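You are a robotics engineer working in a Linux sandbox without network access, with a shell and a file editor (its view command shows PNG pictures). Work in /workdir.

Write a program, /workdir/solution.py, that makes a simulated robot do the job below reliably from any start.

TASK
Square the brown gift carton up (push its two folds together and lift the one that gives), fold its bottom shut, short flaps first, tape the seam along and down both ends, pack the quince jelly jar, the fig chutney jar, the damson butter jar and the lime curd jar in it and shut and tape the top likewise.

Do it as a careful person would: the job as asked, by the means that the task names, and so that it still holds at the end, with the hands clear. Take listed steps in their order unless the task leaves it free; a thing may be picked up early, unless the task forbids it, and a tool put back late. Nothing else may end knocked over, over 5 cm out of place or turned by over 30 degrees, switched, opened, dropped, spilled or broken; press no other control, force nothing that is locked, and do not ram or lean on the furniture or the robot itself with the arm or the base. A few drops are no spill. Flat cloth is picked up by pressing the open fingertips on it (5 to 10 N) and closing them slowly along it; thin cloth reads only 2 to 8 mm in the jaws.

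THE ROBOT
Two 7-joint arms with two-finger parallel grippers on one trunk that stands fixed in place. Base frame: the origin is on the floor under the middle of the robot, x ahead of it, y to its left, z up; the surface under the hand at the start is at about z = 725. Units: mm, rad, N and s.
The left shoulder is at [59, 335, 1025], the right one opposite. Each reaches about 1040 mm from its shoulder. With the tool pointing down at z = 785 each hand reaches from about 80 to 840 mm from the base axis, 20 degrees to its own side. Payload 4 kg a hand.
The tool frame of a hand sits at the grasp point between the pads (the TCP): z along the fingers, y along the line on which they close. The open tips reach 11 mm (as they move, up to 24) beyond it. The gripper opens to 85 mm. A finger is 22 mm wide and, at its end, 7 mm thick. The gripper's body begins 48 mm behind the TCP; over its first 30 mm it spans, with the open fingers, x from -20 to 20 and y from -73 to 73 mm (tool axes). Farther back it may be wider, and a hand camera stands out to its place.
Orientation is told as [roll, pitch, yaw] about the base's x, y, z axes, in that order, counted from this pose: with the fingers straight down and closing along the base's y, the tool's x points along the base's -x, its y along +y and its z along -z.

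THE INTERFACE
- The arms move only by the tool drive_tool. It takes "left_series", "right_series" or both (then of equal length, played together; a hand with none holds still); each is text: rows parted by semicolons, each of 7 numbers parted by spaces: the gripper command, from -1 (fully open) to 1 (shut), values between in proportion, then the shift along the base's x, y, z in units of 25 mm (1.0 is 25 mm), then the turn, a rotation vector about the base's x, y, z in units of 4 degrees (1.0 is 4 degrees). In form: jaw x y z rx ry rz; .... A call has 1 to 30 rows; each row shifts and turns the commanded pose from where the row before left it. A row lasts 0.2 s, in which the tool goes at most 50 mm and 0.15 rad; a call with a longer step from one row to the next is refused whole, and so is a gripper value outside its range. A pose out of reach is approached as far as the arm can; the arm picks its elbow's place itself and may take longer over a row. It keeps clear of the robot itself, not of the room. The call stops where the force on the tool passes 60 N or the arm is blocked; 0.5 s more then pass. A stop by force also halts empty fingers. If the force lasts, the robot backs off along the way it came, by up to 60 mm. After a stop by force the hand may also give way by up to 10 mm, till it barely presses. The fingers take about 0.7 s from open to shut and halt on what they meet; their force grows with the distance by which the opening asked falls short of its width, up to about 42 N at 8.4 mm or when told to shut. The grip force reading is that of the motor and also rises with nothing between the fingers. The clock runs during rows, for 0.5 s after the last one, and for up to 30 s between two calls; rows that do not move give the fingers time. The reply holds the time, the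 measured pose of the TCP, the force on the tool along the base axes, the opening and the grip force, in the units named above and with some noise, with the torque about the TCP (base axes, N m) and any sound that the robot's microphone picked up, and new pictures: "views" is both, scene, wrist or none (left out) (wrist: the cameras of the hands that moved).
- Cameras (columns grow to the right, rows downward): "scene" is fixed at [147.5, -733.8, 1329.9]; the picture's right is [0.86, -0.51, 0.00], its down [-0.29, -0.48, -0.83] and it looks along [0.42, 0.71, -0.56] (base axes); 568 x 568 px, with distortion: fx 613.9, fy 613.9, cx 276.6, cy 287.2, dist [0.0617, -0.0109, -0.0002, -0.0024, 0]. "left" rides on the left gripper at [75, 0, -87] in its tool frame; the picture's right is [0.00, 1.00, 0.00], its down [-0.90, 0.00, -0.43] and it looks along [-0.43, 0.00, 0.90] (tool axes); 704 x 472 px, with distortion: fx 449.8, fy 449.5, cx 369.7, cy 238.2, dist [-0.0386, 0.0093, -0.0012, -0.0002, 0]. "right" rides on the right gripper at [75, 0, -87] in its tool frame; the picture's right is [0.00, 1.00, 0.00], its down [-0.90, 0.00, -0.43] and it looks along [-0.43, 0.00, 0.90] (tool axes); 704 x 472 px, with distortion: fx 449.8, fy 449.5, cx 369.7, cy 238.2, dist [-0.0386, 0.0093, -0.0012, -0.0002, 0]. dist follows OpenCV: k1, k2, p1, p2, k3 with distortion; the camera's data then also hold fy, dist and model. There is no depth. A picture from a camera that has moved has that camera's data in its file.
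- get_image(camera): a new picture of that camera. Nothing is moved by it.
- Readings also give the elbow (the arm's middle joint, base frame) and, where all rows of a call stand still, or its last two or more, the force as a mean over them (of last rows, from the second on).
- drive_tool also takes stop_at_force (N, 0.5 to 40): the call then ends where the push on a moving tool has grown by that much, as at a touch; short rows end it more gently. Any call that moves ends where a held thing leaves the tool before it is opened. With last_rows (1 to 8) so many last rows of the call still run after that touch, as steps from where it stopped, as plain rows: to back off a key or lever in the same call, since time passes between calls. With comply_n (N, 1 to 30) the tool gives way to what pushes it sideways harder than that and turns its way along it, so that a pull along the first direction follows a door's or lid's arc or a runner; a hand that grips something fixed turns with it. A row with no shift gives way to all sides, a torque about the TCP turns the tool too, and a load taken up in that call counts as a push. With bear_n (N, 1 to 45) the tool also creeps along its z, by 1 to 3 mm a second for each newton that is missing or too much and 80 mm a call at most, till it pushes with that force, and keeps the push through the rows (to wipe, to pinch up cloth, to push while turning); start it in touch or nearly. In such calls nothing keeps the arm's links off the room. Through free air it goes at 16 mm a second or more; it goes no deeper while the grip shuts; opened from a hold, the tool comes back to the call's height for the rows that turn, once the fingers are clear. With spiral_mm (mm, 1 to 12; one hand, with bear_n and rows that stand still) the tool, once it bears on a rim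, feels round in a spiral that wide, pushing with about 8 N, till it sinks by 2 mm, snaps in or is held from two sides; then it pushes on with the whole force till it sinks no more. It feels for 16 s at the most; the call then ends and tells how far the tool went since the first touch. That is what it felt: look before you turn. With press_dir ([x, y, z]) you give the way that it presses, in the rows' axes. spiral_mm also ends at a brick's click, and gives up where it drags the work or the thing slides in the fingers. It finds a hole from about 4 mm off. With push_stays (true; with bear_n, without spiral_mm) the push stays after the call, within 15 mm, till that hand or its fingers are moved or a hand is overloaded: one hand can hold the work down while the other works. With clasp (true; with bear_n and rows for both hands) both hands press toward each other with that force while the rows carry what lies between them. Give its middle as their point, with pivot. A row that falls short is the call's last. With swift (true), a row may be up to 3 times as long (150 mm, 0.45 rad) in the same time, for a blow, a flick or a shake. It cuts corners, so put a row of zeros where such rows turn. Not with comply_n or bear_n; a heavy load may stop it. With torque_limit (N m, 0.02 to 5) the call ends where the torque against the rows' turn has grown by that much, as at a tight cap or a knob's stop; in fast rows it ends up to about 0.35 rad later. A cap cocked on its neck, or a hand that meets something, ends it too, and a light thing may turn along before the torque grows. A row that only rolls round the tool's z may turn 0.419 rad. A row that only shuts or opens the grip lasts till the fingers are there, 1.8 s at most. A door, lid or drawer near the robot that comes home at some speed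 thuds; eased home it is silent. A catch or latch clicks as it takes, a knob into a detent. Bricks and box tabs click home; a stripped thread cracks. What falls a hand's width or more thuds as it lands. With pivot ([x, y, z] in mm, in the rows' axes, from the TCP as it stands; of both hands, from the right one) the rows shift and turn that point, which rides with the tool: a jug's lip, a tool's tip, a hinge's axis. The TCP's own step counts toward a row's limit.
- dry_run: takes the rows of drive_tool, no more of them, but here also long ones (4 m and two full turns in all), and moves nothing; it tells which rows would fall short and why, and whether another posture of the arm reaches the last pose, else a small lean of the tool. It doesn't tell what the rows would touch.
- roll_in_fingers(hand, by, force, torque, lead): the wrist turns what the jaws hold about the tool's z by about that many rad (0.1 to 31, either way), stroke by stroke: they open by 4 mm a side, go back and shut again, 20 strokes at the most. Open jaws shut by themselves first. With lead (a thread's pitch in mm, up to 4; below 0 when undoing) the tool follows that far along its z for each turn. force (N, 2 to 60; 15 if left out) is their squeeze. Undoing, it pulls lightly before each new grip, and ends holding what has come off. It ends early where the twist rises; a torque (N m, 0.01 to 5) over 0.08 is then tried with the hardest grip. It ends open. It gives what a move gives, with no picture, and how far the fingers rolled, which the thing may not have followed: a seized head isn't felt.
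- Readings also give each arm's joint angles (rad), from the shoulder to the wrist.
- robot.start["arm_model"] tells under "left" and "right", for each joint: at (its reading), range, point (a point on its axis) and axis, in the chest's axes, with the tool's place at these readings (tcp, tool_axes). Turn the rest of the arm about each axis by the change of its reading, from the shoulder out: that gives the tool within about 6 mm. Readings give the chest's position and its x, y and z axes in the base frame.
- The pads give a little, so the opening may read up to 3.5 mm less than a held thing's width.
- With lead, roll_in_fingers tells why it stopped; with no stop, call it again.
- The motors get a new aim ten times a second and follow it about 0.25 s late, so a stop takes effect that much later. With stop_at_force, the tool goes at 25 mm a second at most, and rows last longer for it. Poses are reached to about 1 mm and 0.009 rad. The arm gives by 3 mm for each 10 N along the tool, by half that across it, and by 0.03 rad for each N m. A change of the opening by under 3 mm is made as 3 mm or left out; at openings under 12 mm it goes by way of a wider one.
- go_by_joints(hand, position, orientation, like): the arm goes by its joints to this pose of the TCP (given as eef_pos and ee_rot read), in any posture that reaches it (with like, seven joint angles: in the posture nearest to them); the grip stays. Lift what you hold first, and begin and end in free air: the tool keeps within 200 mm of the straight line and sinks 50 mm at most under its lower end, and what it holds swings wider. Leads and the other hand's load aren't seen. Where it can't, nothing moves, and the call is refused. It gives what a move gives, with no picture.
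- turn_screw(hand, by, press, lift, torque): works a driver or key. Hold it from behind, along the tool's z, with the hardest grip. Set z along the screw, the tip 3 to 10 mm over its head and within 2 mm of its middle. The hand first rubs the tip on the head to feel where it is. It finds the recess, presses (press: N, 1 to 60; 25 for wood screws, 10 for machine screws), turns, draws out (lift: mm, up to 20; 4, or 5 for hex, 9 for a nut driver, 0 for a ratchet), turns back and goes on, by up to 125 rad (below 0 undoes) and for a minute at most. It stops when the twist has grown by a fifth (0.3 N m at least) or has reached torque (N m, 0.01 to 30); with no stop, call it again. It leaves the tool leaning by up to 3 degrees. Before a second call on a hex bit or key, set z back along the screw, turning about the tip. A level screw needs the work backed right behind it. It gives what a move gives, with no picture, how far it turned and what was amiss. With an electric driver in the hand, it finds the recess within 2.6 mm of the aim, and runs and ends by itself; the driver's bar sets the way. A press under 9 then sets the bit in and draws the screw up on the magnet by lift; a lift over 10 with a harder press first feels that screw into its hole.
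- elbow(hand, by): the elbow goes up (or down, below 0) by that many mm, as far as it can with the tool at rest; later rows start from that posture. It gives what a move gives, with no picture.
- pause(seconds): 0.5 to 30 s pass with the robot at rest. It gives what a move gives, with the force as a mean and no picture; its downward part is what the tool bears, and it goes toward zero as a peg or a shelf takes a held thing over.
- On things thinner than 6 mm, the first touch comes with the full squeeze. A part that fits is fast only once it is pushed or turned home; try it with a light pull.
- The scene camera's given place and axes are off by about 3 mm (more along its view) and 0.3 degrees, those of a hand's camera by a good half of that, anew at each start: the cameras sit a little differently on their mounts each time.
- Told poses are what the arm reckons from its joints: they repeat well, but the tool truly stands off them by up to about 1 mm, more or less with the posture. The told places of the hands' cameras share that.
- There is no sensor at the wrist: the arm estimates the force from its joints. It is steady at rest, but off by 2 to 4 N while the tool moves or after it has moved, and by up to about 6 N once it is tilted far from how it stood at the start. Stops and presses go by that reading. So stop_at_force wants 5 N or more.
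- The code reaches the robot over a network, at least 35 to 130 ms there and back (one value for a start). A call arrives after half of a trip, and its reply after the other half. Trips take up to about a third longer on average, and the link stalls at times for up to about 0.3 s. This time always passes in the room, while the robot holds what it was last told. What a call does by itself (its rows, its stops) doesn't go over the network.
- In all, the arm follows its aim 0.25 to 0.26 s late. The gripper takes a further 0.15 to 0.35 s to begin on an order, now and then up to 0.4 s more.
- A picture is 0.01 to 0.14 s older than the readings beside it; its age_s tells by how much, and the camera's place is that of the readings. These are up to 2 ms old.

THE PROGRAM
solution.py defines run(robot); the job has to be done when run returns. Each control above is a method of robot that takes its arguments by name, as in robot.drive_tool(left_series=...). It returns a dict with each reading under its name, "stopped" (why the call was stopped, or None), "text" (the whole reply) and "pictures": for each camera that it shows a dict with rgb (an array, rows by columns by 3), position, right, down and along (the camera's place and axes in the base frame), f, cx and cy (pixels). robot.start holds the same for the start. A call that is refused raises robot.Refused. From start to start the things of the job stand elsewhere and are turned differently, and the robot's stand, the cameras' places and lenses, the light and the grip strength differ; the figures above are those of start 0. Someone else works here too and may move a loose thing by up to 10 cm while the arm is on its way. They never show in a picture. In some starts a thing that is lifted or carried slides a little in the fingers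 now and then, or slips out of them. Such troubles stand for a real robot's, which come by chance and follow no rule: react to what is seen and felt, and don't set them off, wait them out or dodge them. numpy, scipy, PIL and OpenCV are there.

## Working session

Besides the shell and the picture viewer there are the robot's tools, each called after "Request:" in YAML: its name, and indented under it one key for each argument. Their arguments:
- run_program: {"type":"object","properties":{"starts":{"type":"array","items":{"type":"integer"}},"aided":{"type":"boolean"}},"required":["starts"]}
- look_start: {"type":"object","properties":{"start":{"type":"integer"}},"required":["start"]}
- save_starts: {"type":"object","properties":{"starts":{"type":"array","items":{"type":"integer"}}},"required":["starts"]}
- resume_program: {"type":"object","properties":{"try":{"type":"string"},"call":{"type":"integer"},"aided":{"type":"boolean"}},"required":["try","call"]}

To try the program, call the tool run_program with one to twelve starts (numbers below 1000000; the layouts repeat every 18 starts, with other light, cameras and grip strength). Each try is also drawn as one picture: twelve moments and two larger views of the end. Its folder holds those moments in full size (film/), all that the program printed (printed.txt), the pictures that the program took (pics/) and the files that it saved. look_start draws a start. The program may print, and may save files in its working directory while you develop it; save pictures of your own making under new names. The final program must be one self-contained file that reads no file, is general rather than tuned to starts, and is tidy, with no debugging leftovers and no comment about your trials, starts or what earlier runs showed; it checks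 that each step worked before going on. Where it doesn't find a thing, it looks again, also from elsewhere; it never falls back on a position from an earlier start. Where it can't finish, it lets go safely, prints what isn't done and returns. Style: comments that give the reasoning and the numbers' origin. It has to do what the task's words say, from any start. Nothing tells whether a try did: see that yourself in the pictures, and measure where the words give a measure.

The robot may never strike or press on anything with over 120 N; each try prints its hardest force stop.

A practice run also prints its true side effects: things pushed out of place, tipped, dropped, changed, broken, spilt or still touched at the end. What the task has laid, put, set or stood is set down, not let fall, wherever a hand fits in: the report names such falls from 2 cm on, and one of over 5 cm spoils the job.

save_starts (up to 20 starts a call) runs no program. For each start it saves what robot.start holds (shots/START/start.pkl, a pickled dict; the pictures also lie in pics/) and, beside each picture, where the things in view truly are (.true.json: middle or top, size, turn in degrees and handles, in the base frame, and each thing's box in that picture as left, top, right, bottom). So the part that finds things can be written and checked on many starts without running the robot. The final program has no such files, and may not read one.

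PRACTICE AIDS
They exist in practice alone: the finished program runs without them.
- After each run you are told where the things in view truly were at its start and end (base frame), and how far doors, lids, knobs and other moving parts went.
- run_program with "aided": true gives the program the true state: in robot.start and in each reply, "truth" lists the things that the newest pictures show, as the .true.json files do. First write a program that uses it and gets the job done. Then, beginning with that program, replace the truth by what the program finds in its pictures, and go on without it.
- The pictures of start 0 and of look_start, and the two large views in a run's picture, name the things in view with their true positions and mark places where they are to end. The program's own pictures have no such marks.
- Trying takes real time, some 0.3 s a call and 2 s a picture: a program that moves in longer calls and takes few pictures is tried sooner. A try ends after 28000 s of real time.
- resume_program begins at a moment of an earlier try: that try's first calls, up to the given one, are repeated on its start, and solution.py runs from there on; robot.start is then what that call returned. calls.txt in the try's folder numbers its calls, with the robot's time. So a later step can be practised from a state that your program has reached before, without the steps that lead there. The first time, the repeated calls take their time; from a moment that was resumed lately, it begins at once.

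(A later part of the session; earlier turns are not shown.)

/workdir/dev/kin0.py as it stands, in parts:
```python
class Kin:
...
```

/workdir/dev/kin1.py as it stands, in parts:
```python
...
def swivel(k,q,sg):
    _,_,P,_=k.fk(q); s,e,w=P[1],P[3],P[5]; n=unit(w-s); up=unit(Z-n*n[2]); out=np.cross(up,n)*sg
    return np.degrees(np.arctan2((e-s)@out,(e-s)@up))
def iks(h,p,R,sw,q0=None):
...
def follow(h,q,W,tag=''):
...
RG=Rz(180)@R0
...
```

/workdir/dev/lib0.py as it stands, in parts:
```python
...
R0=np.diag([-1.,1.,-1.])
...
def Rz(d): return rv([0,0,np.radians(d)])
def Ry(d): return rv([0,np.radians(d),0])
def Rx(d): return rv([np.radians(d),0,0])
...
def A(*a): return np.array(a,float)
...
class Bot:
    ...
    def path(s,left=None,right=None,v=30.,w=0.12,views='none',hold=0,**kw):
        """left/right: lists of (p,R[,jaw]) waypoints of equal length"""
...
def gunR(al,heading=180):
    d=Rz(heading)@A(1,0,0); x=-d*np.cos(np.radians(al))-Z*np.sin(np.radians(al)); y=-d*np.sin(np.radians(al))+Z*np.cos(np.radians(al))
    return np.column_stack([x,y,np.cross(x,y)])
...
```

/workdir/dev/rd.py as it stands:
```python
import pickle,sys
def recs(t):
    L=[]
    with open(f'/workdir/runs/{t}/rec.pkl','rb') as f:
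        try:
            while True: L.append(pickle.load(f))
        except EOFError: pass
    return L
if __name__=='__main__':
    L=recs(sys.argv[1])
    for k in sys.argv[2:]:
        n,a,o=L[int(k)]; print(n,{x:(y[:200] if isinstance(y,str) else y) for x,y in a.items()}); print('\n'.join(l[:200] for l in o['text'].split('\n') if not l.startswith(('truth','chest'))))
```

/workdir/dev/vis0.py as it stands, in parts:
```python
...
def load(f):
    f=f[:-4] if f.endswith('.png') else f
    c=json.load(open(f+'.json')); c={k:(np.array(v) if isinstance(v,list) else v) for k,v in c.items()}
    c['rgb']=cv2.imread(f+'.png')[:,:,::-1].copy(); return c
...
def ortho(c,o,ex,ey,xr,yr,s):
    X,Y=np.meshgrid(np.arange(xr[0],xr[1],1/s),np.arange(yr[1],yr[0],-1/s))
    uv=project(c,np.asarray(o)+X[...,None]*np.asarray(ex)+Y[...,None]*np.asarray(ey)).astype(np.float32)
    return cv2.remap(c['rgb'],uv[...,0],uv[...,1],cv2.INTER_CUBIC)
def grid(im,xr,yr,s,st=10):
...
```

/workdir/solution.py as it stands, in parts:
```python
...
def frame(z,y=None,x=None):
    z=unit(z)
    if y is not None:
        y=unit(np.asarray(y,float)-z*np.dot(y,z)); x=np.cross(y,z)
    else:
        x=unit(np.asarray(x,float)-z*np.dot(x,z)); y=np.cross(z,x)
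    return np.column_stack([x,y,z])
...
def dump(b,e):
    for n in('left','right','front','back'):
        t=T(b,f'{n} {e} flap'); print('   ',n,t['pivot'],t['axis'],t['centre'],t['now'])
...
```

View /workdir/tmp/m.png

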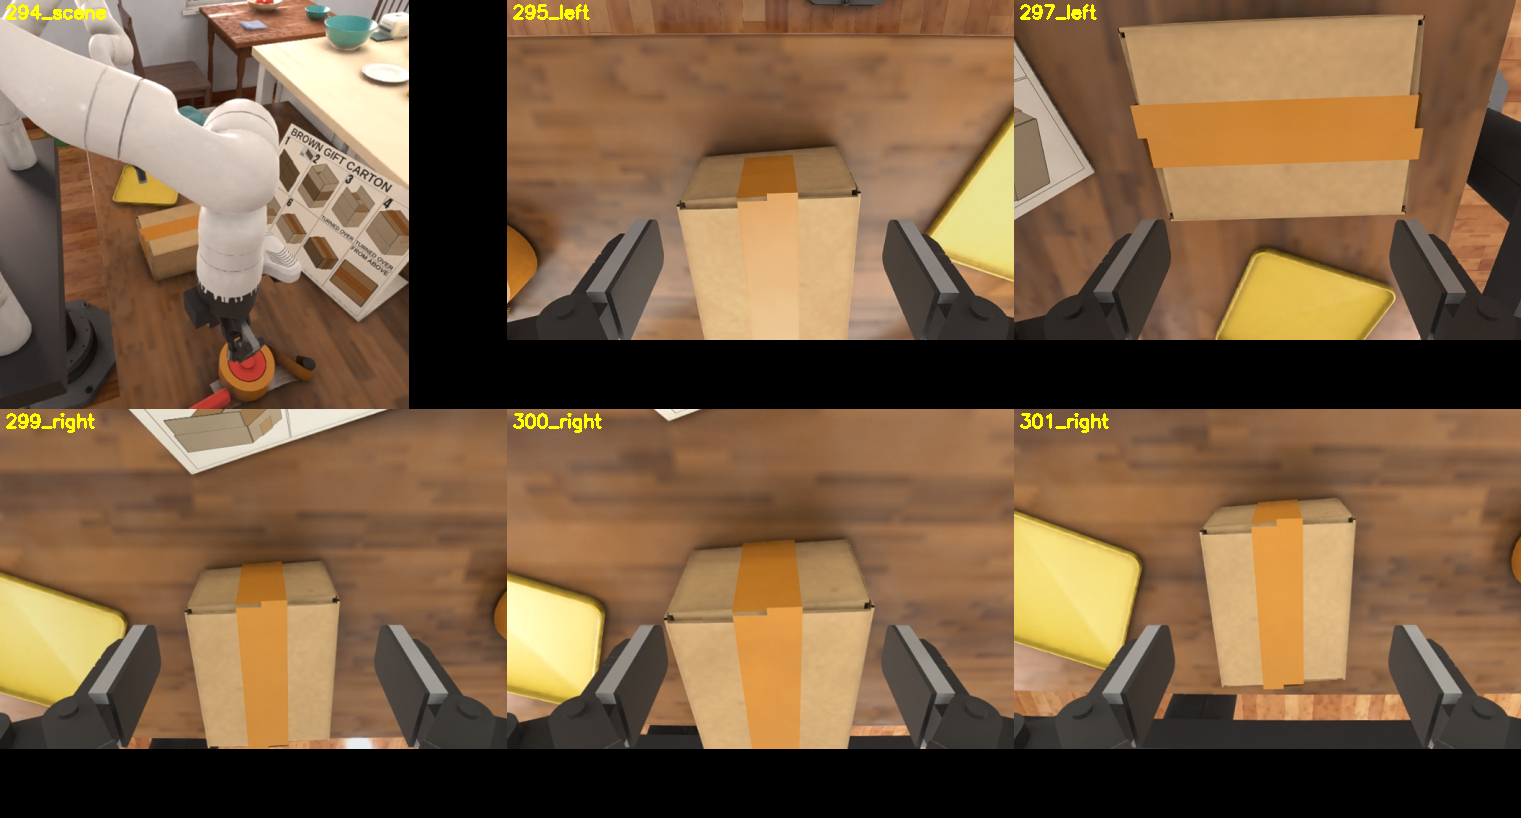

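```bash
cd /workdir/dev; cat > t8.py <<'E'
exec(open('kin1.py').read())
from rd import recs
L=recs('038_start17')[:106]+recs('041_start17')[1:11]+recs('042_start17')[1:]+recs('043_start17')[1:]+recs('044_start17')[1:]+recs('045_start17')[1:]
Kk={h:Kin(L[0][2],h) for h in('left','right')}
s=''
for i,(n,a,o) in enumerate(L):
    if isinstance(o,dict) and 'left_eef_pos' in o and i%5==0:
        s+=f"{i}:{swivel(Kk['left'],np.array(o['left_joint angles']),1):.0f}/{swivel(Kk['right'],np.array(o['right_joint angles']),-1):.0f} "
print(s)
for k in range(18):
    S=pickle.load(open(f'/workdir/shots/{k}/start.pkl','rb')); 
    print(k,[ (np.round(S[h+'_eef_pos']).tolist(), round(swivel(Kin(S,h),np.array(S[h+'_joint angles']),sg))) for h,sg in(('left',1),('right',-1))],S['chest position'],np.round(S['left_ee_rot'],2),np.round(S['left_joint angles'],1),np.round(S['right_joint angles'],1))
E
python3 t8.py; python3 - <<'E'
import sys; sys.path.insert(0,'/workdir/dev')
from vis0 import *
P='/workdir/runs/045_start17/pics/'
ims=[]
for f,x in(('295_left',384-1.75),('300_right',578+1.75)):
    c=load(P+f); im=ortho(c,[x,-202,824.75],[0,1,0],[0,0,1],(-85,85),(-110,20),3); ims.append(grid(im,(-85,85),(-110,20),3,20))
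cv2.imwrite('/workdir/tmp/m.png',np.hstack(ims)[:,:,::-1])
E
```

```text
0:26/35 5:14/17 10:17/22 15:31/35 20:23/43 25:8/42 30:30/23 35:28/32 40:30/20 45:-33/44 50:16/21 55:-5/10 60:4/11 65:20/10 70:20/32 75:20/35 80:20/34 85:33/33 90:33/42 95:33/42 100:33/36 110:34/34 115:9/26 120:76/44 130:1/4 135:-3/33 140:-4/33 145:17/33 150:24/33 155:32/33 160:2/33 170:27/16 175:-12/7 180:24/9 190:29/11 195:29/27 200:29/27 205:29/27 210:36/26 215:36/33 220:36/32 225:43/34 230:11/13 235:6/17 
0 [([500.0, 213.0, 1033.0], 16), ([494.0, -228.0, 1061.0], 36)] [-0.1, -0.1, 1024.8] [ 0. -0.  0.] [-0.1  0.4 -0.6  1.4  0.2  1.3  2.7] [-0.4  0.5 -1.1  1.4  0.5  1.5  2.5]
1 [([442.0, 128.0, 1054.0], 13), ([479.0, -257.0, 1028.0], 47)] [-0.0, -0.0, 1024.9] [0. 0. 0.] [ 0.1  0.3 -0.5  1.5  0.2  1.4  2.5] [-0.6  0.7 -1.4  1.5  0.6  1.5  2.4]
2 [([433.0, 153.0, 1065.0], 13), ([501.0, -211.0, 1061.0], 28)] [0.0, 0.1, 1024.7] [ 0. -0.  0.] [-0.   0.3 -0.6  1.5  0.2  1.4  2.5] [-0.3  0.5 -0.9  1.4  0.4  1.5  2.5]
3 [([495.0, 224.0, 1036.0], 42), ([511.0, -186.0, 983.0], 28)] [0.1, -0.1, 1024.8] [0. 0. 0.] [-0.5  0.6 -1.2  1.4  0.6  1.5  2.4] [-0.2  0.6 -0.8  1.5  0.4  1.3  2.5]
4 [([424.0, 179.0, 1070.0], 8), ([504.0, -204.0, 998.0], 26)] [-0.2, 0.2, 1024.8] [ 0. -0.  0.] [ 0.   0.2 -0.5  1.5  0.1  1.4  2.6] [-0.2  0.5 -0.8  1.5  0.4  1.3  2.5]
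5 [([497.0, 220.0, 995.0], 18), ([432.0, -157.0, 1064.0], 17)] [0.0, 0.1, 1024.6] [0. 0. 0.] [-0.2  0.5 -0.6  1.5  0.3  1.2  2.6] [-0.1  0.3 -0.8  1.5  0.2  1.4  2.5]
6 [([440.0, 133.0, 1059.0], 12), ([475.0, -264.0, 1042.0], 46)] [-0.0, 0.1, 1024.7] [0. 0. 0.] [ 0.1  0.3 -0.5  1.5  0.2  1.4  2.5] [-0.6  0.6 -1.4  1.5  0.6  1.5  2.4]
7 [([518.0, 353.0, 985.0], -20), ([453.0, -77.0, 1071.0], 9)] [-0.0, -0.2, 1024.9] [0. 0. 0.] [ 0.4  0.5  0.7  1.6 -0.3  1.2 -2.8] [ 0.4  0.4 -0.3  1.3  0.1  1.5  2.5]
8 [([446.0, 113.0, 1050.0], 16), ([498.0, -217.0, 1008.0], 31)] [-0.2, 0.0, 1024.8] [0. 0. 0.] [ 0.1  0.4 -0.6  1.4  0.2  1.4  2.4] [-0.3  0.5 -1.   1.5  0.5  1.3  2.5]
9 [([498.0, 217.0, 984.0], 22), ([434.0, -152.0, 1065.0], 17)] [-0.1, -0.1, 1024.8] [0. 0. 0.] [-0.2  0.5 -0.7  1.6  0.3  1.2  2.6] [-0.1  0.3 -0.8  1.5  0.2  1.4  2.5]
10 [([505.0, 199.0, 1026.0], 21), ([503.0, -204.0, 1016.0], 31)] [-0.1, 0.1, 1024.9] [ 0. -0.  0.] [-0.1  0.5 -0.7  1.4  0.3  1.4  2.6] [-0.3  0.6 -1.   1.4  0.5  1.4  2.5]
11 [([506.0, 198.0, 1007.0], 24), ([490.0, -235.0, 1000.0], 41)] [-0.0, 0.1, 1024.8] [0. 0. 0.] [-0.2  0.5 -0.8  1.5  0.4  1.3  2.5] [-0.5  0.6 -1.2  1.6  0.6  1.4  2.4]
12 [([497.0, 220.0, 1043.0], 37), ([559.0, -263.0, 970.0], 38)] [-0.0, -0.1, 1024.9] [ 0. -0.  0.] [-0.4  0.6 -1.1  1.4  0.5  1.5  2.4] [-0.4  0.7 -1.   1.4  0.6  1.3  2.5]
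13 [([491.0, 390.0, 1056.0], -12), ([536.0, -91.0, 1013.0], 21)] [0.0, 0.0, 1024.8] [ 0.  0. -0.] [ 0.3  0.3  0.6  1.5 -0.2  1.4 -2.8] [ 0.2  0.6 -0.6  1.2  0.3  1.4  2.4]
14 [([497.0, 221.0, 1017.0], 22), ([468.0, -276.0, 1011.0], 50)] [-0.2, -0.1, 1024.9] [0. 0. 0.] [-0.2  0.5 -0.7  1.5  0.3  1.3  2.6] [-0.7  0.7 -1.4  1.6  0.7  1.5  2.3]
15 [([447.0, 106.0, 1047.0], 11), ([464.0, -284.0, 1022.0], 50)] [-0.0, 0.0, 1024.6] [0. 0. 0.] [ 0.2  0.4 -0.4  1.4  0.2  1.4  2.5] [-0.7  0.7 -1.5  1.6  0.7  1.5  2.3]
16 [([507.0, 195.0, 1046.0], 19), ([512.0, -182.0, 981.0], 28)] [0.1, 0.0, 1024.9] [0. 0. 0.] [-0.1  0.5 -0.6  1.4  0.3  1.4  2.6] [-0.2  0.6 -0.8  1.5  0.4  1.3  2.5]
17 [([520.0, 156.0, 970.0], 26), ([498.0, -217.0, 1022.0], 35)] [-0.1, -0.0, 1024.7] [ 0.  0. -0.] [-0.1  0.6 -0.7  1.4  0.4  1.3  2.4] [-0.4  0.6 -1.1  1.5  0.5  1.4  2.4]
```

View /workdir/tmp/m.png

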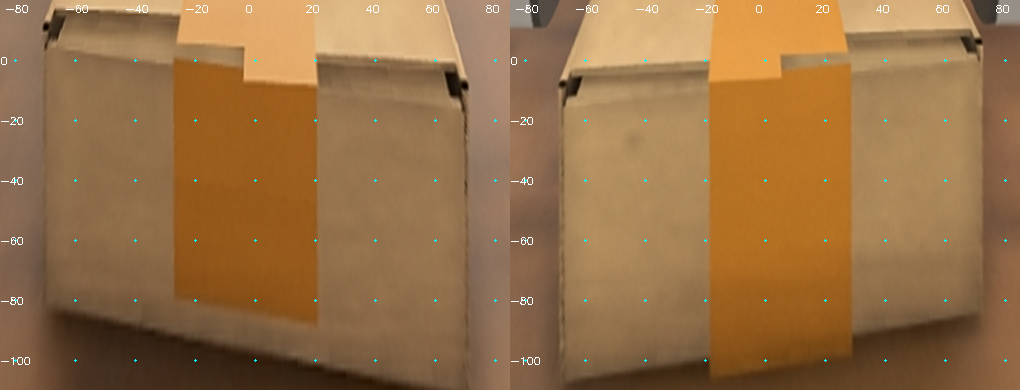

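```bash
cd /workdir/dev; cat > t9.py <<'E'
exec(open('kin1.py').read())
import sys
X,Y=A(1,0,0),A(0,1,0)
for h,p,sw in(('left',A(450,150,1080),25),('right',A(480,-430,1080),35)):
    for yaw in(0,90,180,270):
        y=yaw*(1 if h=='left' else -1); print(h,y,iks(h,p,Rz(y)@R0,sw))
for gam in(0,20):
  GR=A(-42 if gam==0 else -50,-18,0); H=Ry(gam)@RG
  def gp(c,al): G=gunR(al,180); return (c+G@(GR-ROLLER),G@H)
  for gx,gy,gyaw in((485,-568,10),(525,-447,-27),(417,-553,-2),(429,-421,-14)):
    for C in (A(465,-200,894),A(465,-200,825)):
        q=iks('right',A(480,-430,1080),RG,35)
        gc=A(gx,gy,754); G0=Rz(gyaw); pg=gc+G0@GR; PV=A(141.3,-51,-29); pv=gc+G0@PV
        def up(t,lift=0):
            G=Rz(gyaw+(-20-gyaw)*t)@Ry(25*t*t)@Rx(75*t); return (pv+Z*(12*np.hypot(*G[2,:2])+lift)+G@(GR-PV),G@H)
        P=lambda x,z,al:gp(C+X*x+Z*z,al); p,R=P(128,60,100)
        W=[(pg+Z*120,G0@H),(pg,None)]+[up(t) for t in(.1,.2,.3,.45,.6,.8,1)]+[(up(1,100)[0],Rz(-20)@Ry(35)@Rx(90)@H),(A(500,-450,1050),Ry(60)@Rx(90)@H),(p-Y*100,R),(p,R)]
        W+=[P(*a) for a in[(128,-42,102),(97,-42,102),(97,0,102),(91,10,90),(25,10,90),(0,8,75),(-50,5,50),(-90,5,20),(-102,-40,20),(-125,-35,40),(-114,-28,70),(-135,50,70)]]
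        W+=[(A(450,-420,1130),Ry(60)@Rx(90)@H),(A(500,-450,1050),None),(up(1,100)[0],Rz(-20)@Ry(35)@Rx(90)@H)]+[up(t) for t in(1,.8,.6,.45,.3,.2,.1,0)]
        follow('right',q,W,f'{gam} {gx},{gy} {C[2]:.0f}')
E
python3 t9.py
```

```text
left 0 [-0.17  0.42 -0.92  1.39  0.33  1.49  2.4 ]
left 90 [-0.17  0.42 -0.92  1.39  0.33  1.49  0.83]
left 180 [-0.17  0.42 -0.92  1.39  0.33  1.49 -0.74]
left 270 [-0.17  0.42 -0.92  1.39  0.33  1.49 -2.31]
right 0 [-0.93  0.51 -1.15  1.38  0.46  1.54  2.95]
right -90 [-0.93  0.51 -1.15  1.38  0.46  1.54  1.38]
right -180 [-0.93  0.51 -1.15  1.38  0.46  1.54 -0.19]
right -270 [-0.93  0.51 -1.15  1.38  0.46  1.54 -1.76]
0 485,-568 894 ok sw 35->40 q2max 90 q4 49..144 q5 -43..56 q6 40..99 q7 -90..13 elbow [ 207. -647. 1259.]
0 485,-568 825 ok sw 35->40 q2max 95 q4 52..141 q5 -38..56 q6 40..99 q7 -84..15 elbow [ 207. -647. 1260.]
0 525,-447 894 ok sw 35->30 q2max 94 q4 49..144 q5 -35..49 q6 37..98 q7 -93..-3 elbow [ 296. -546. 1298.]
0 525,-447 825 ok sw 35->30 q2max 101 q4 51..141 q5 -31..48 q6 37..98 q7 -87..2 elbow [ 297. -544. 1299.]
0 417,-553 894 ok sw 35->32 q2max 87 q4 49..144 q5 -45..56 q6 39..100 q7 -90..17 elbow [ 179. -622. 1304.]
0 417,-553 825 ok sw 35->32 q2max 94 q4 52..141 q5 -40..56 q6 39..100 q7 -83..20 elbow [ 179. -622. 1304.]
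0 429,-421 894 ok sw 35->25 q2max 92 q4 49..144 q5 -38..56 q6 28..98 q7 -92..2 elbow [ 263. -528. 1336.]
0 429,-421 825 ok sw 35->24 q2max 99 q4 51..141 q5 -33..56 q6 28..98 q7 -86..6 elbow [ 263. -527. 1337.]
20 485,-568 894 BAD10 sw 35->19 q2max 106 q4 36..134 q5 -36..52 q6 49..117 q7 -88..27 elbow [ 322. -553. 1267.]
20 485,-568 825 BAD10 sw 35->19 q2max 112 q4 36..129 q5 -32..52 q6 50..117 q7 -83..27 elbow [ 322. -553. 1267.]
20 525,-447 894 ok sw 35->37 q2max 96 q4 44..134 q5 -51..34 q6 56..114 q7 -81..11 elbow [ 331. -574. 1235.]
20 525,-447 825 ok sw 35->36 q2max 99 q4 44..129 q5 -48..34 q6 57..114 q7 -76..14 elbow [ 332. -571. 1238.]
20 417,-553 894 BAD6 sw 35->31 q2max 102 q4 47..134 q5 -40..49 q6 52..117 q7 -86..17 elbow [ 256. -611. 1270.]
20 417,-553 825 BAD6 sw 35->31 q2max 108 q4 47..129 q5 -37..49 q6 52..117 q7 -81..17 elbow [ 256. -611. 1270.]
20 429,-421 894 ok sw 35->34 q2max 91 q4 57..134 q5 -54..40 q6 56..113 q7 -80..16 elbow [ 300. -567. 1277.]
20 429,-421 825 ok sw 35->33 q2max 97 q4 57..129 q5 -51..40 q6 57..113 q7 -75..19 elbow [ 301. -564. 1279.]
```

```bash
cd /workdir/dev; cat > t10.py <<'E'
exec(open('kin1.py').read())
X,Y=A(1,0,0),A(0,1,0)
gam=20; GR=A(-50,-18,0); H=Ry(gam)@RG
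def gp(c,al): G=gunR(al,180); return (c+G@(GR-ROLLER),G@H)
for ye,pe,ro,sw in((-35,25,75,35),(-35,25,70,50),(-40,30,70,45)):
  print(ye,pe,ro,sw)
  for gx,gy,gyaw in((485,-568,10),(525,-570,10),(560,-600,20),(525,-447,-27),(417,-553,-2),(429,-421,-14)):
        C=A(465,-200,825)
        q=iks('right',A(480,-430,1080),RG,sw)
        gc=A(gx,gy,754); G0=Rz(gyaw); pg=gc+G0@GR; PV=A(141.3,-51,-29); pv=gc+G0@PV
        def up(t,lift=0):
            G=Rz(gyaw+(ye-gyaw)*t)@Ry(pe*t*t)@Rx(ro*t); return (pv+Z*(12*np.hypot(*G[2,:2])+lift)+G@(GR-PV),G@H)
        P=lambda x,z,al:gp(C+X*x+Z*z,al); p,R=P(128,60,100)
        W=[(pg+Z*120,G0@H),(pg,None)]+[up(t) for t in(.1,.2,.3,.45,.6,.8,1)]+[(up(1,100)[0],Rz(-30)@Ry(45)@Rx(90)@H),(A(500,-420,1050),Ry(65)@Rx(90)@H),(p-Y*100,R),(p,R)]
        W+=[P(*a) for a in[(128,-42,102),(97,-42,102),(97,0,102),(91,10,90),(25,10,90),(0,8,75),(-50,5,50),(-90,5,20),(-102,-40,20),(-125,-35,40),(-114,-28,70),(-135,50,70)]]
        W+=[(A(450,-400,1130),Ry(65)@Rx(90)@H),(A(500,-420,1050),None),(up(1,100)[0],Rz(-30)@Ry(45)@Rx(90)@H)]+[up(t) for t in(1,.8,.6,.45,.3,.2,.1,0)]
        follow('right',q,W,f'{gx},{gy}')
E
python3 t10.py
```

```text
-35 25 75 35
485,-568       ok sw 35->40 q2max 99 q4 54..129 q5 -48..52 q6 57..106 q7 -76..14 elbow [ 288. -624. 1222.]
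525,-570       ok sw 35->42 q2max 101 q4 42..129 q5 -45..52 q6 57..107 q7 -77..10 elbow [ 313. -616. 1202.]
560,-600       BAD8 sw 35->19 q2max 99 q4 23..129 q5 -48..56 q6 57..117 q7 -76..30 elbow [ 362. -549. 1220.]
525,-447       ok sw 35->36 q2max 102 q4 59..129 q5 -44..34 q6 57..104 q7 -78..8 elbow [ 332. -571. 1238.]
417,-553       ok sw 35->35 q2max 97 q4 59..129 q5 -51..49 q6 57..107 q7 -75..19 elbow [ 248. -625. 1259.]
429,-421       ok sw 35->33 q2max 101 q4 59..129 q5 -46..40 q6 57..105 q7 -77..11 elbow [ 300. -566. 1277.]
-35 25 70 50
485,-568       ok sw 50->55 q2max 108 q4 54..129 q5 -37..62 q6 52..103 q7 -81..0 elbow [ 271. -662. 1176.]
525,-570       ok sw 50->56 q2max 111 q4 43..129 q5 -34..62 q6 50..107 q7 -83..2 elbow [ 299. -649. 1160.]
560,-600       BAD4 sw 50->23 q2max 95 q4 23..130 q5 -53..67 q6 57..117 q7 -74..28 elbow [ 357. -559. 1215.]
525,-447       ok sw 50->49 q2max 110 q4 58..129 q5 -34..44 q6 51..101 q7 -83..-6 elbow [ 321. -610. 1199.]
417,-553       ok sw 50->51 q2max 105 q4 59..129 q5 -40..59 q6 54..103 q7 -80..3 elbow [ 222. -672. 1208.]
429,-421       ok sw 50->47 q2max 109 q4 58..129 q5 -36..50 q6 51..102 q7 -82..-4 elbow [ 288. -615. 1234.]
-40 30 70 45
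485,-568       ok sw 45->50 q2max 106 q4 56..129 q5 -40..59 q6 53..103 q7 -80..1 elbow [ 275. -651. 1192.]
525,-570       ok sw 45->52 q2max 108 q4 45..129 q5 -37..59 q6 52..105 q7 -81..3 elbow [ 303. -640. 1174.]
560,-600       ok sw 45->34 q2max 99 q4 23..129 q5 -48..63 q6 57..117 q7 -76..22 elbow [ 344. -588. 1198.]
525,-447       ok sw 45->45 q2max 109 q4 59..129 q5 -36..41 q6 52..102 q7 -81..-3 elbow [ 325. -598. 1213.]
417,-553       ok sw 45->46 q2max 103 q4 59..129 q5 -43..56 q6 56..104 q7 -78..6 elbow [ 230. -658. 1226.]
429,-421       ok sw 45->42 q2max 107 q4 59..129 q5 -38..46 q6 52..102 q7 -81..-1 elbow [ 292. -600. 1250.]
```

```bash
mkdir -p /workdir/src; cd /workdir/src; cat > a_core.py <<'E'
"""Square up a flat gift carton, tape its bottom, pack four jars, and tape its top.

Units are mm, degrees and N unless a name says otherwise; positions are in the base frame.
The carton is worked at one station between the arms, its seam running away from the robot:
the left hand works its near and left side, the right hand its far and right side.
"""
import re
from collections import namedtuple

import cv2
import numpy as np
from scipy.spatial.transform import Rotation

# ---------------------------------------------------------------- geometry

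EX, EY, UP = np.eye(3)
DOWN = np.diag([-1.0, 1.0, -1.0])  # tool axes with the fingers down, closing along y
HANDS = ("left", "right")


class Trouble(Exception):
    """A step did not work; the message says what was seen or felt."""


class Slip(Trouble):
    """What a hand carried has left it."""


def vec(*values):
    return np.array(values, float)


def unit(v):
    return v / np.linalg.norm(v)


def sin(degrees):
    return np.sin(np.radians(degrees))


def cos(degrees):
    return np.cos(np.radians(degrees))


def turn(axis, degrees):
    return Rotation.from_rotvec(axis * np.radians(degrees)).as_matrix()


def heading(v):
    return np.degrees(np.arctan2(v[1], v[0]))


def wrap(degrees, period=360.0):
    return (degrees + period / 2) % period - period / 2


def at_height(p, z):
    return vec(p[0], p[1], z)


def flat_distance(a, b):
    return np.hypot(a[0] - b[0], a[1] - b[1])


def yawed(degrees):
    """Fingers down; at 0 the hand's camera is on the side toward the robot."""
    return turn(UP, degrees) @ DOWN


def tool_axes(along, camera_side):
    """Tool axes with the fingers pointing one way and the camera on the given side."""
    z = unit(along)
    x = unit(camera_side - z * (camera_side @ z))
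    return np.column_stack([x, np.cross(z, x), z])


def tip(side, opening=0.0):
    """The edge of the fingertips on the camera's side (+1) or the other (-1), in tool axes.

    The fingers are 22 wide and swing on 57 mm links: their ends lie 24 beyond the TCP
    when shut and 11 when fully open.
    """
    return vec(11 * side, 0, 57 * np.sqrt(1 - (opening / 114 - 0.103) ** 2) - 32.7)


# ---------------------------------------------------------------- the arms

OPEN, SHUT = 85.0, 0.0
CAMERA = vec(75, 0, -87)  # in tool axes
# Resting places beside the station, and joint angles that reach them with the elbow up and
# a little outward. Every step starts from this posture, so that the arm, which picks its
# elbow's place itself, goes through the step clear of its joint limits and of the other arm.
REST = {"left": vec(450, 150, 1080), "right": vec(480, -430, 1080)}
POSTURE = {"left": (-0.17, 0.42, -0.92, 1.39, 0.33, 1.49, 2.40),
           "right": (-1.05, 0.58, -1.28, 1.38, 0.54, 1.55, 2.93)}


class Arms:
    """Moves the hands through waypoints (position, axes[, opening]); None keeps a part as it is."""

    def __init__(self, robot):
        self.robot = robot
        self.reading = robot.start
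        self.opening = {hand: min(OPEN, self.width(hand)) for hand in HANDS}
        self.aim = {hand: self.pose(hand) for hand in HANDS}
        self.sounds = []

    def pose(self, hand):
        axes = Rotation.from_euler("xyz", self.reading[hand + "_ee_rot"]).as_matrix() @ DOWN
        return vec(*self.reading[hand + "_eef_pos"]), axes

    def force(self, hand):
        return vec(*self.reading[hand + "_force"])

    def torque(self, hand):
        return vec(*self.reading[hand + "_wrist_torque"])

    def width(self, hand):
        return self.reading[hand + "_grip_width"]

    def note(self, reply):
        self.reading = reply
        for heard in re.findall(r"^heard: (.*)$", reply["text"], re.M):
            self.sounds += heard.split(", ")
        return reply

    def settle(self, *hands):
        """Count the next moves from where these hands really are. Only for hands in free air."""
        for hand in hands:
            self.aim[hand] = self.pose(hand)

    def _rows(self, paths, step, swing):
        """Cut the waypoints into rows of at most step mm and swing rad, as absolute poses."""
        now = {hand: (*self.aim[hand], self.opening[hand]) for hand in paths}
        rows = []
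        for points in zip(*paths.values()):
            goal, shift, spin = {}, {}, {}
            for hand, point in zip(paths, points):
                goal[hand] = tuple(old if new is None else new
                                   for old, new in zip(now[hand], (*point, None)))
                shift[hand] = goal[hand][0] - now[hand][0]
                spin[hand] = Rotation.from_matrix(goal[hand][1] @ now[hand][1].T).as_rotvec()
            count = int(np.ceil(max(max(np.linalg.norm(shift[hand]) / step,
                                        np.linalg.norm(spin[hand]) / swing, 0.5)
                                    for hand in paths) - 1e-6))
            for k in range(1, count + 1):
                rows.append({hand: (now[hand][0] + shift[hand] * k / count,
                                    Rotation.from_rotvec(spin[hand] * k / count).as_matrix() @ now[hand][1],
                                    goal[hand][2]) for hand in paths})
            now = goal
        return rows

    def _series(self, hand, rows):
        text, (p, axes) = [], self.aim[hand]
        for row in rows:
            q, next_axes, opening = row[hand]
            spin = Rotation.from_matrix(next_axes @ axes.T).as_rotvec(degrees=True)
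            numbers = (1 - 2 * opening / OPEN, *((q - p) / 25), *(spin / 4))
            text.append(" ".join(f"{n:.4f}" for n in numbers))
            p, axes = q, next_axes
        return ";".join(text)

    def move(self, left=None, right=None, step=40.0, swing=0.14, rest=0, carrying=(), **options):
        """Play the waypoints, then stand still for rest rows. True if stop_at_force ended it.

        The robot also stops where it believes that a held thing has left a hand. That counts
        only for the hands named in carrying: fingers that leave a flap set it off as well.
        """
        paths = {hand: path for hand, path in zip(HANDS, (left, right)) if path}
        rows = self._rows(paths, step, swing)
        rows += rows[-1:] * rest
        false_alarms = 0
        while rows:
            now, rows = rows[:30], rows[30:]
            series = {hand + "_series": self._series(hand, now) for hand in paths}
            try:
                reply = self.note(self.robot.drive_tool(**series, **options))
            except self.robot.Refused as refusal:
                raise Trouble(f"a move was refused: {refusal}") from None
            why = reply["stopped"]
            where = re.search(r"stopped in row (\d+)(?: \((\w+) hand\))?", reply["text"])
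            done = min(int(where[1]), len(now)) if why and where else len(now)
            for hand in paths:
                self.aim[hand], self.opening[hand] = now[done - 1][hand][:2], now[done - 1][hand][2]
            if not why:
                continue
            self.settle(*HANDS)  # after a stop the robot counts from the measured poses
            if "as much as was asked" in why:
                return True
            if "left the tool" not in why:
                raise Trouble(f"a move was stopped: {why}")
            false_alarms += 1
            if where and where[2] in carrying or false_alarms > 5:
                raise Slip("what was carried left the hand")
            rows = now[done - 1:] + rows
            rows = self._rows({hand: [row[hand] for row in rows] for hand in paths}, step + 1, swing + 0.005)
        for hand in paths:
            if "bear_n" in options:
                self.settle(hand)
            elif np.linalg.norm(self.pose(hand)[0] - self.aim[hand][0]) > 25:
                self.settle(hand)
                raise Trouble(f"the {hand} hand did not get to its aim")
        return False

    def go(self, hand, *waypoints, **options):
        return self.move(**{hand: waypoints}, **options)

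    def shift(self, hand, by, **options):
        return self.go(hand, (self.aim[hand][0] + by, None), **options)

    def grip(self, hand, opening):
        """Drive the jaws to an opening and return the width that they end at."""
        self.go(hand, (None, None, opening), rest=3)
        return self.width(hand)

    def wait(self, seconds):
        self.note(self.robot.pause(seconds=seconds))

    def rest(self, hand, yaw):
        """Take a hand that is in free air to its resting place and posture, at this yaw.

        The left wrist reaches yaws from 0 to 270, the right one from 0 to -270.
        """
        p = self.aim[hand][0]
        self.go(hand, (at_height(p, max(p[2], 1000)), None), (REST[hand], None))
        like = [*POSTURE[hand][:6], POSTURE[hand][6] - float(np.radians(abs(yaw)))]
        try:
            self.note(self.robot.go_by_joints(hand=hand, position=REST[hand].tolist(), like=like,
                                              orientation=[0.0, 0.0, float(np.radians(wrap(yaw)))]))
        except self.robot.Refused as refusal:
            raise Trouble(f"the {hand} arm cannot reach its resting posture: {refusal}") from None
        self.settle(hand)

    def picture(self, hand):
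        return self.robot.get_image(camera=hand)["pictures"][hand]

    def look(self, hand, camera_at, yaw=180.0, tilt=15.0):
        """A picture from a given place of the hand's camera, with the fingers open.

        The camera sits 25 degrees askew on the hand; a tilt of 15 leaves what lies straight
        below it in the part of the picture that the fingers do not cover.
        """
        axes = turn(UP, yaw) @ turn(EY, tilt) @ DOWN
        self.go(hand, (camera_at - axes @ CAMERA, axes, OPEN), rest=1, views="wrist")
        return self.reading["pictures"][hand]


E
cat > dev_survey.py <<'E'
import pickle,time
def run(robot):
    t0=time.time(); a=Arms(robot); out={}
    def keep(n,pic): out[n]=(pic,a.reading['truth'])
    a.rest('left',180); a.rest('right',-180); print('rest',a.reading['clock'],a.reading['left_joint angles'],a.reading['right_joint angles'])
    keep('carton',a.look('right',vec(520,-200,1280)))
    keep('gun',a.look('right',vec(520,-520,1200)))
    keep('jars',a.look('left',vec(520,110,1200)))
    T={t['name']:t for n in out for t in out[n][1]}
    g=T['red tape gun']; keep('gun2',a.look('right',at_height(g['centre'],1060)))
    j=np.mean([t['centre'] for n,t in T.items() if n.endswith(' jar')],0); keep('jars2',a.look('left',at_height(j,1080)))
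    a.grip('right',SHUT); a.wait(1)
    print(a.reading['clock'],round(time.time()-t0),'grip',a.reading['right_grip_force'],'gun',g['centre'],g['yaw'],'jars',j)
    pickle.dump(out,open('survey.pkl','wb'))
E
cat a_core.py dev_survey.py > ../solution.py; cd ../dev; python3 - <<'E'
exec(open('kin1.py').read())
print(iks('right',A(480,-430,1080),R0,42))
from rd import recs
o=recs('044_start17')[19][2]; print(repr(o['stopped'])); print(o.keys())
o=recs('043_start17')[14][2]; print(repr(o['stopped']))
E
```

```text
[-0.97  0.57 -1.29  1.38  0.55  1.58  2.87]
'stopped in row 16 (left hand): the held thing left the tool; the commanded pose is now the measured one'
dict_keys(['stopped', 'text', 'clock', 'left_eef_pos', 'left_ee_rot', 'left_force', 'left_wrist_torque', 'left_grip_width', 'left_grip_force', 'left_joint angles', 'left_elbow', 'right_eef_pos', 'right_ee_rot', 'right_force', 'right_wrist_torque', 'right_grip_width', 'right_grip_force', 'right_joint angles', 'right_elbow', "right joints allow a turn about the tool's z of", 'chest position', 'chest axes', 'heard', 'stopped in row 16 (left hand)', 'truth', 'pictures'])
"stopped in row 1 (left hand): the force on the tool changed by as much as was asked; the commanded pose now lies on the row's line, as far along as the tool got"
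```

```bash
cd /workdir/src; sed -i 's/"right": (-1.05, 0.58, -1.28, 1.38, 0.54, 1.55, 2.93)/"right": (-0.97, 0.57, -1.29, 1.38, 0.55, 1.58, 2.87)/' a_core.py; cat a_core.py dev_survey.py > ../solution.py
```

```text
(no output)
```

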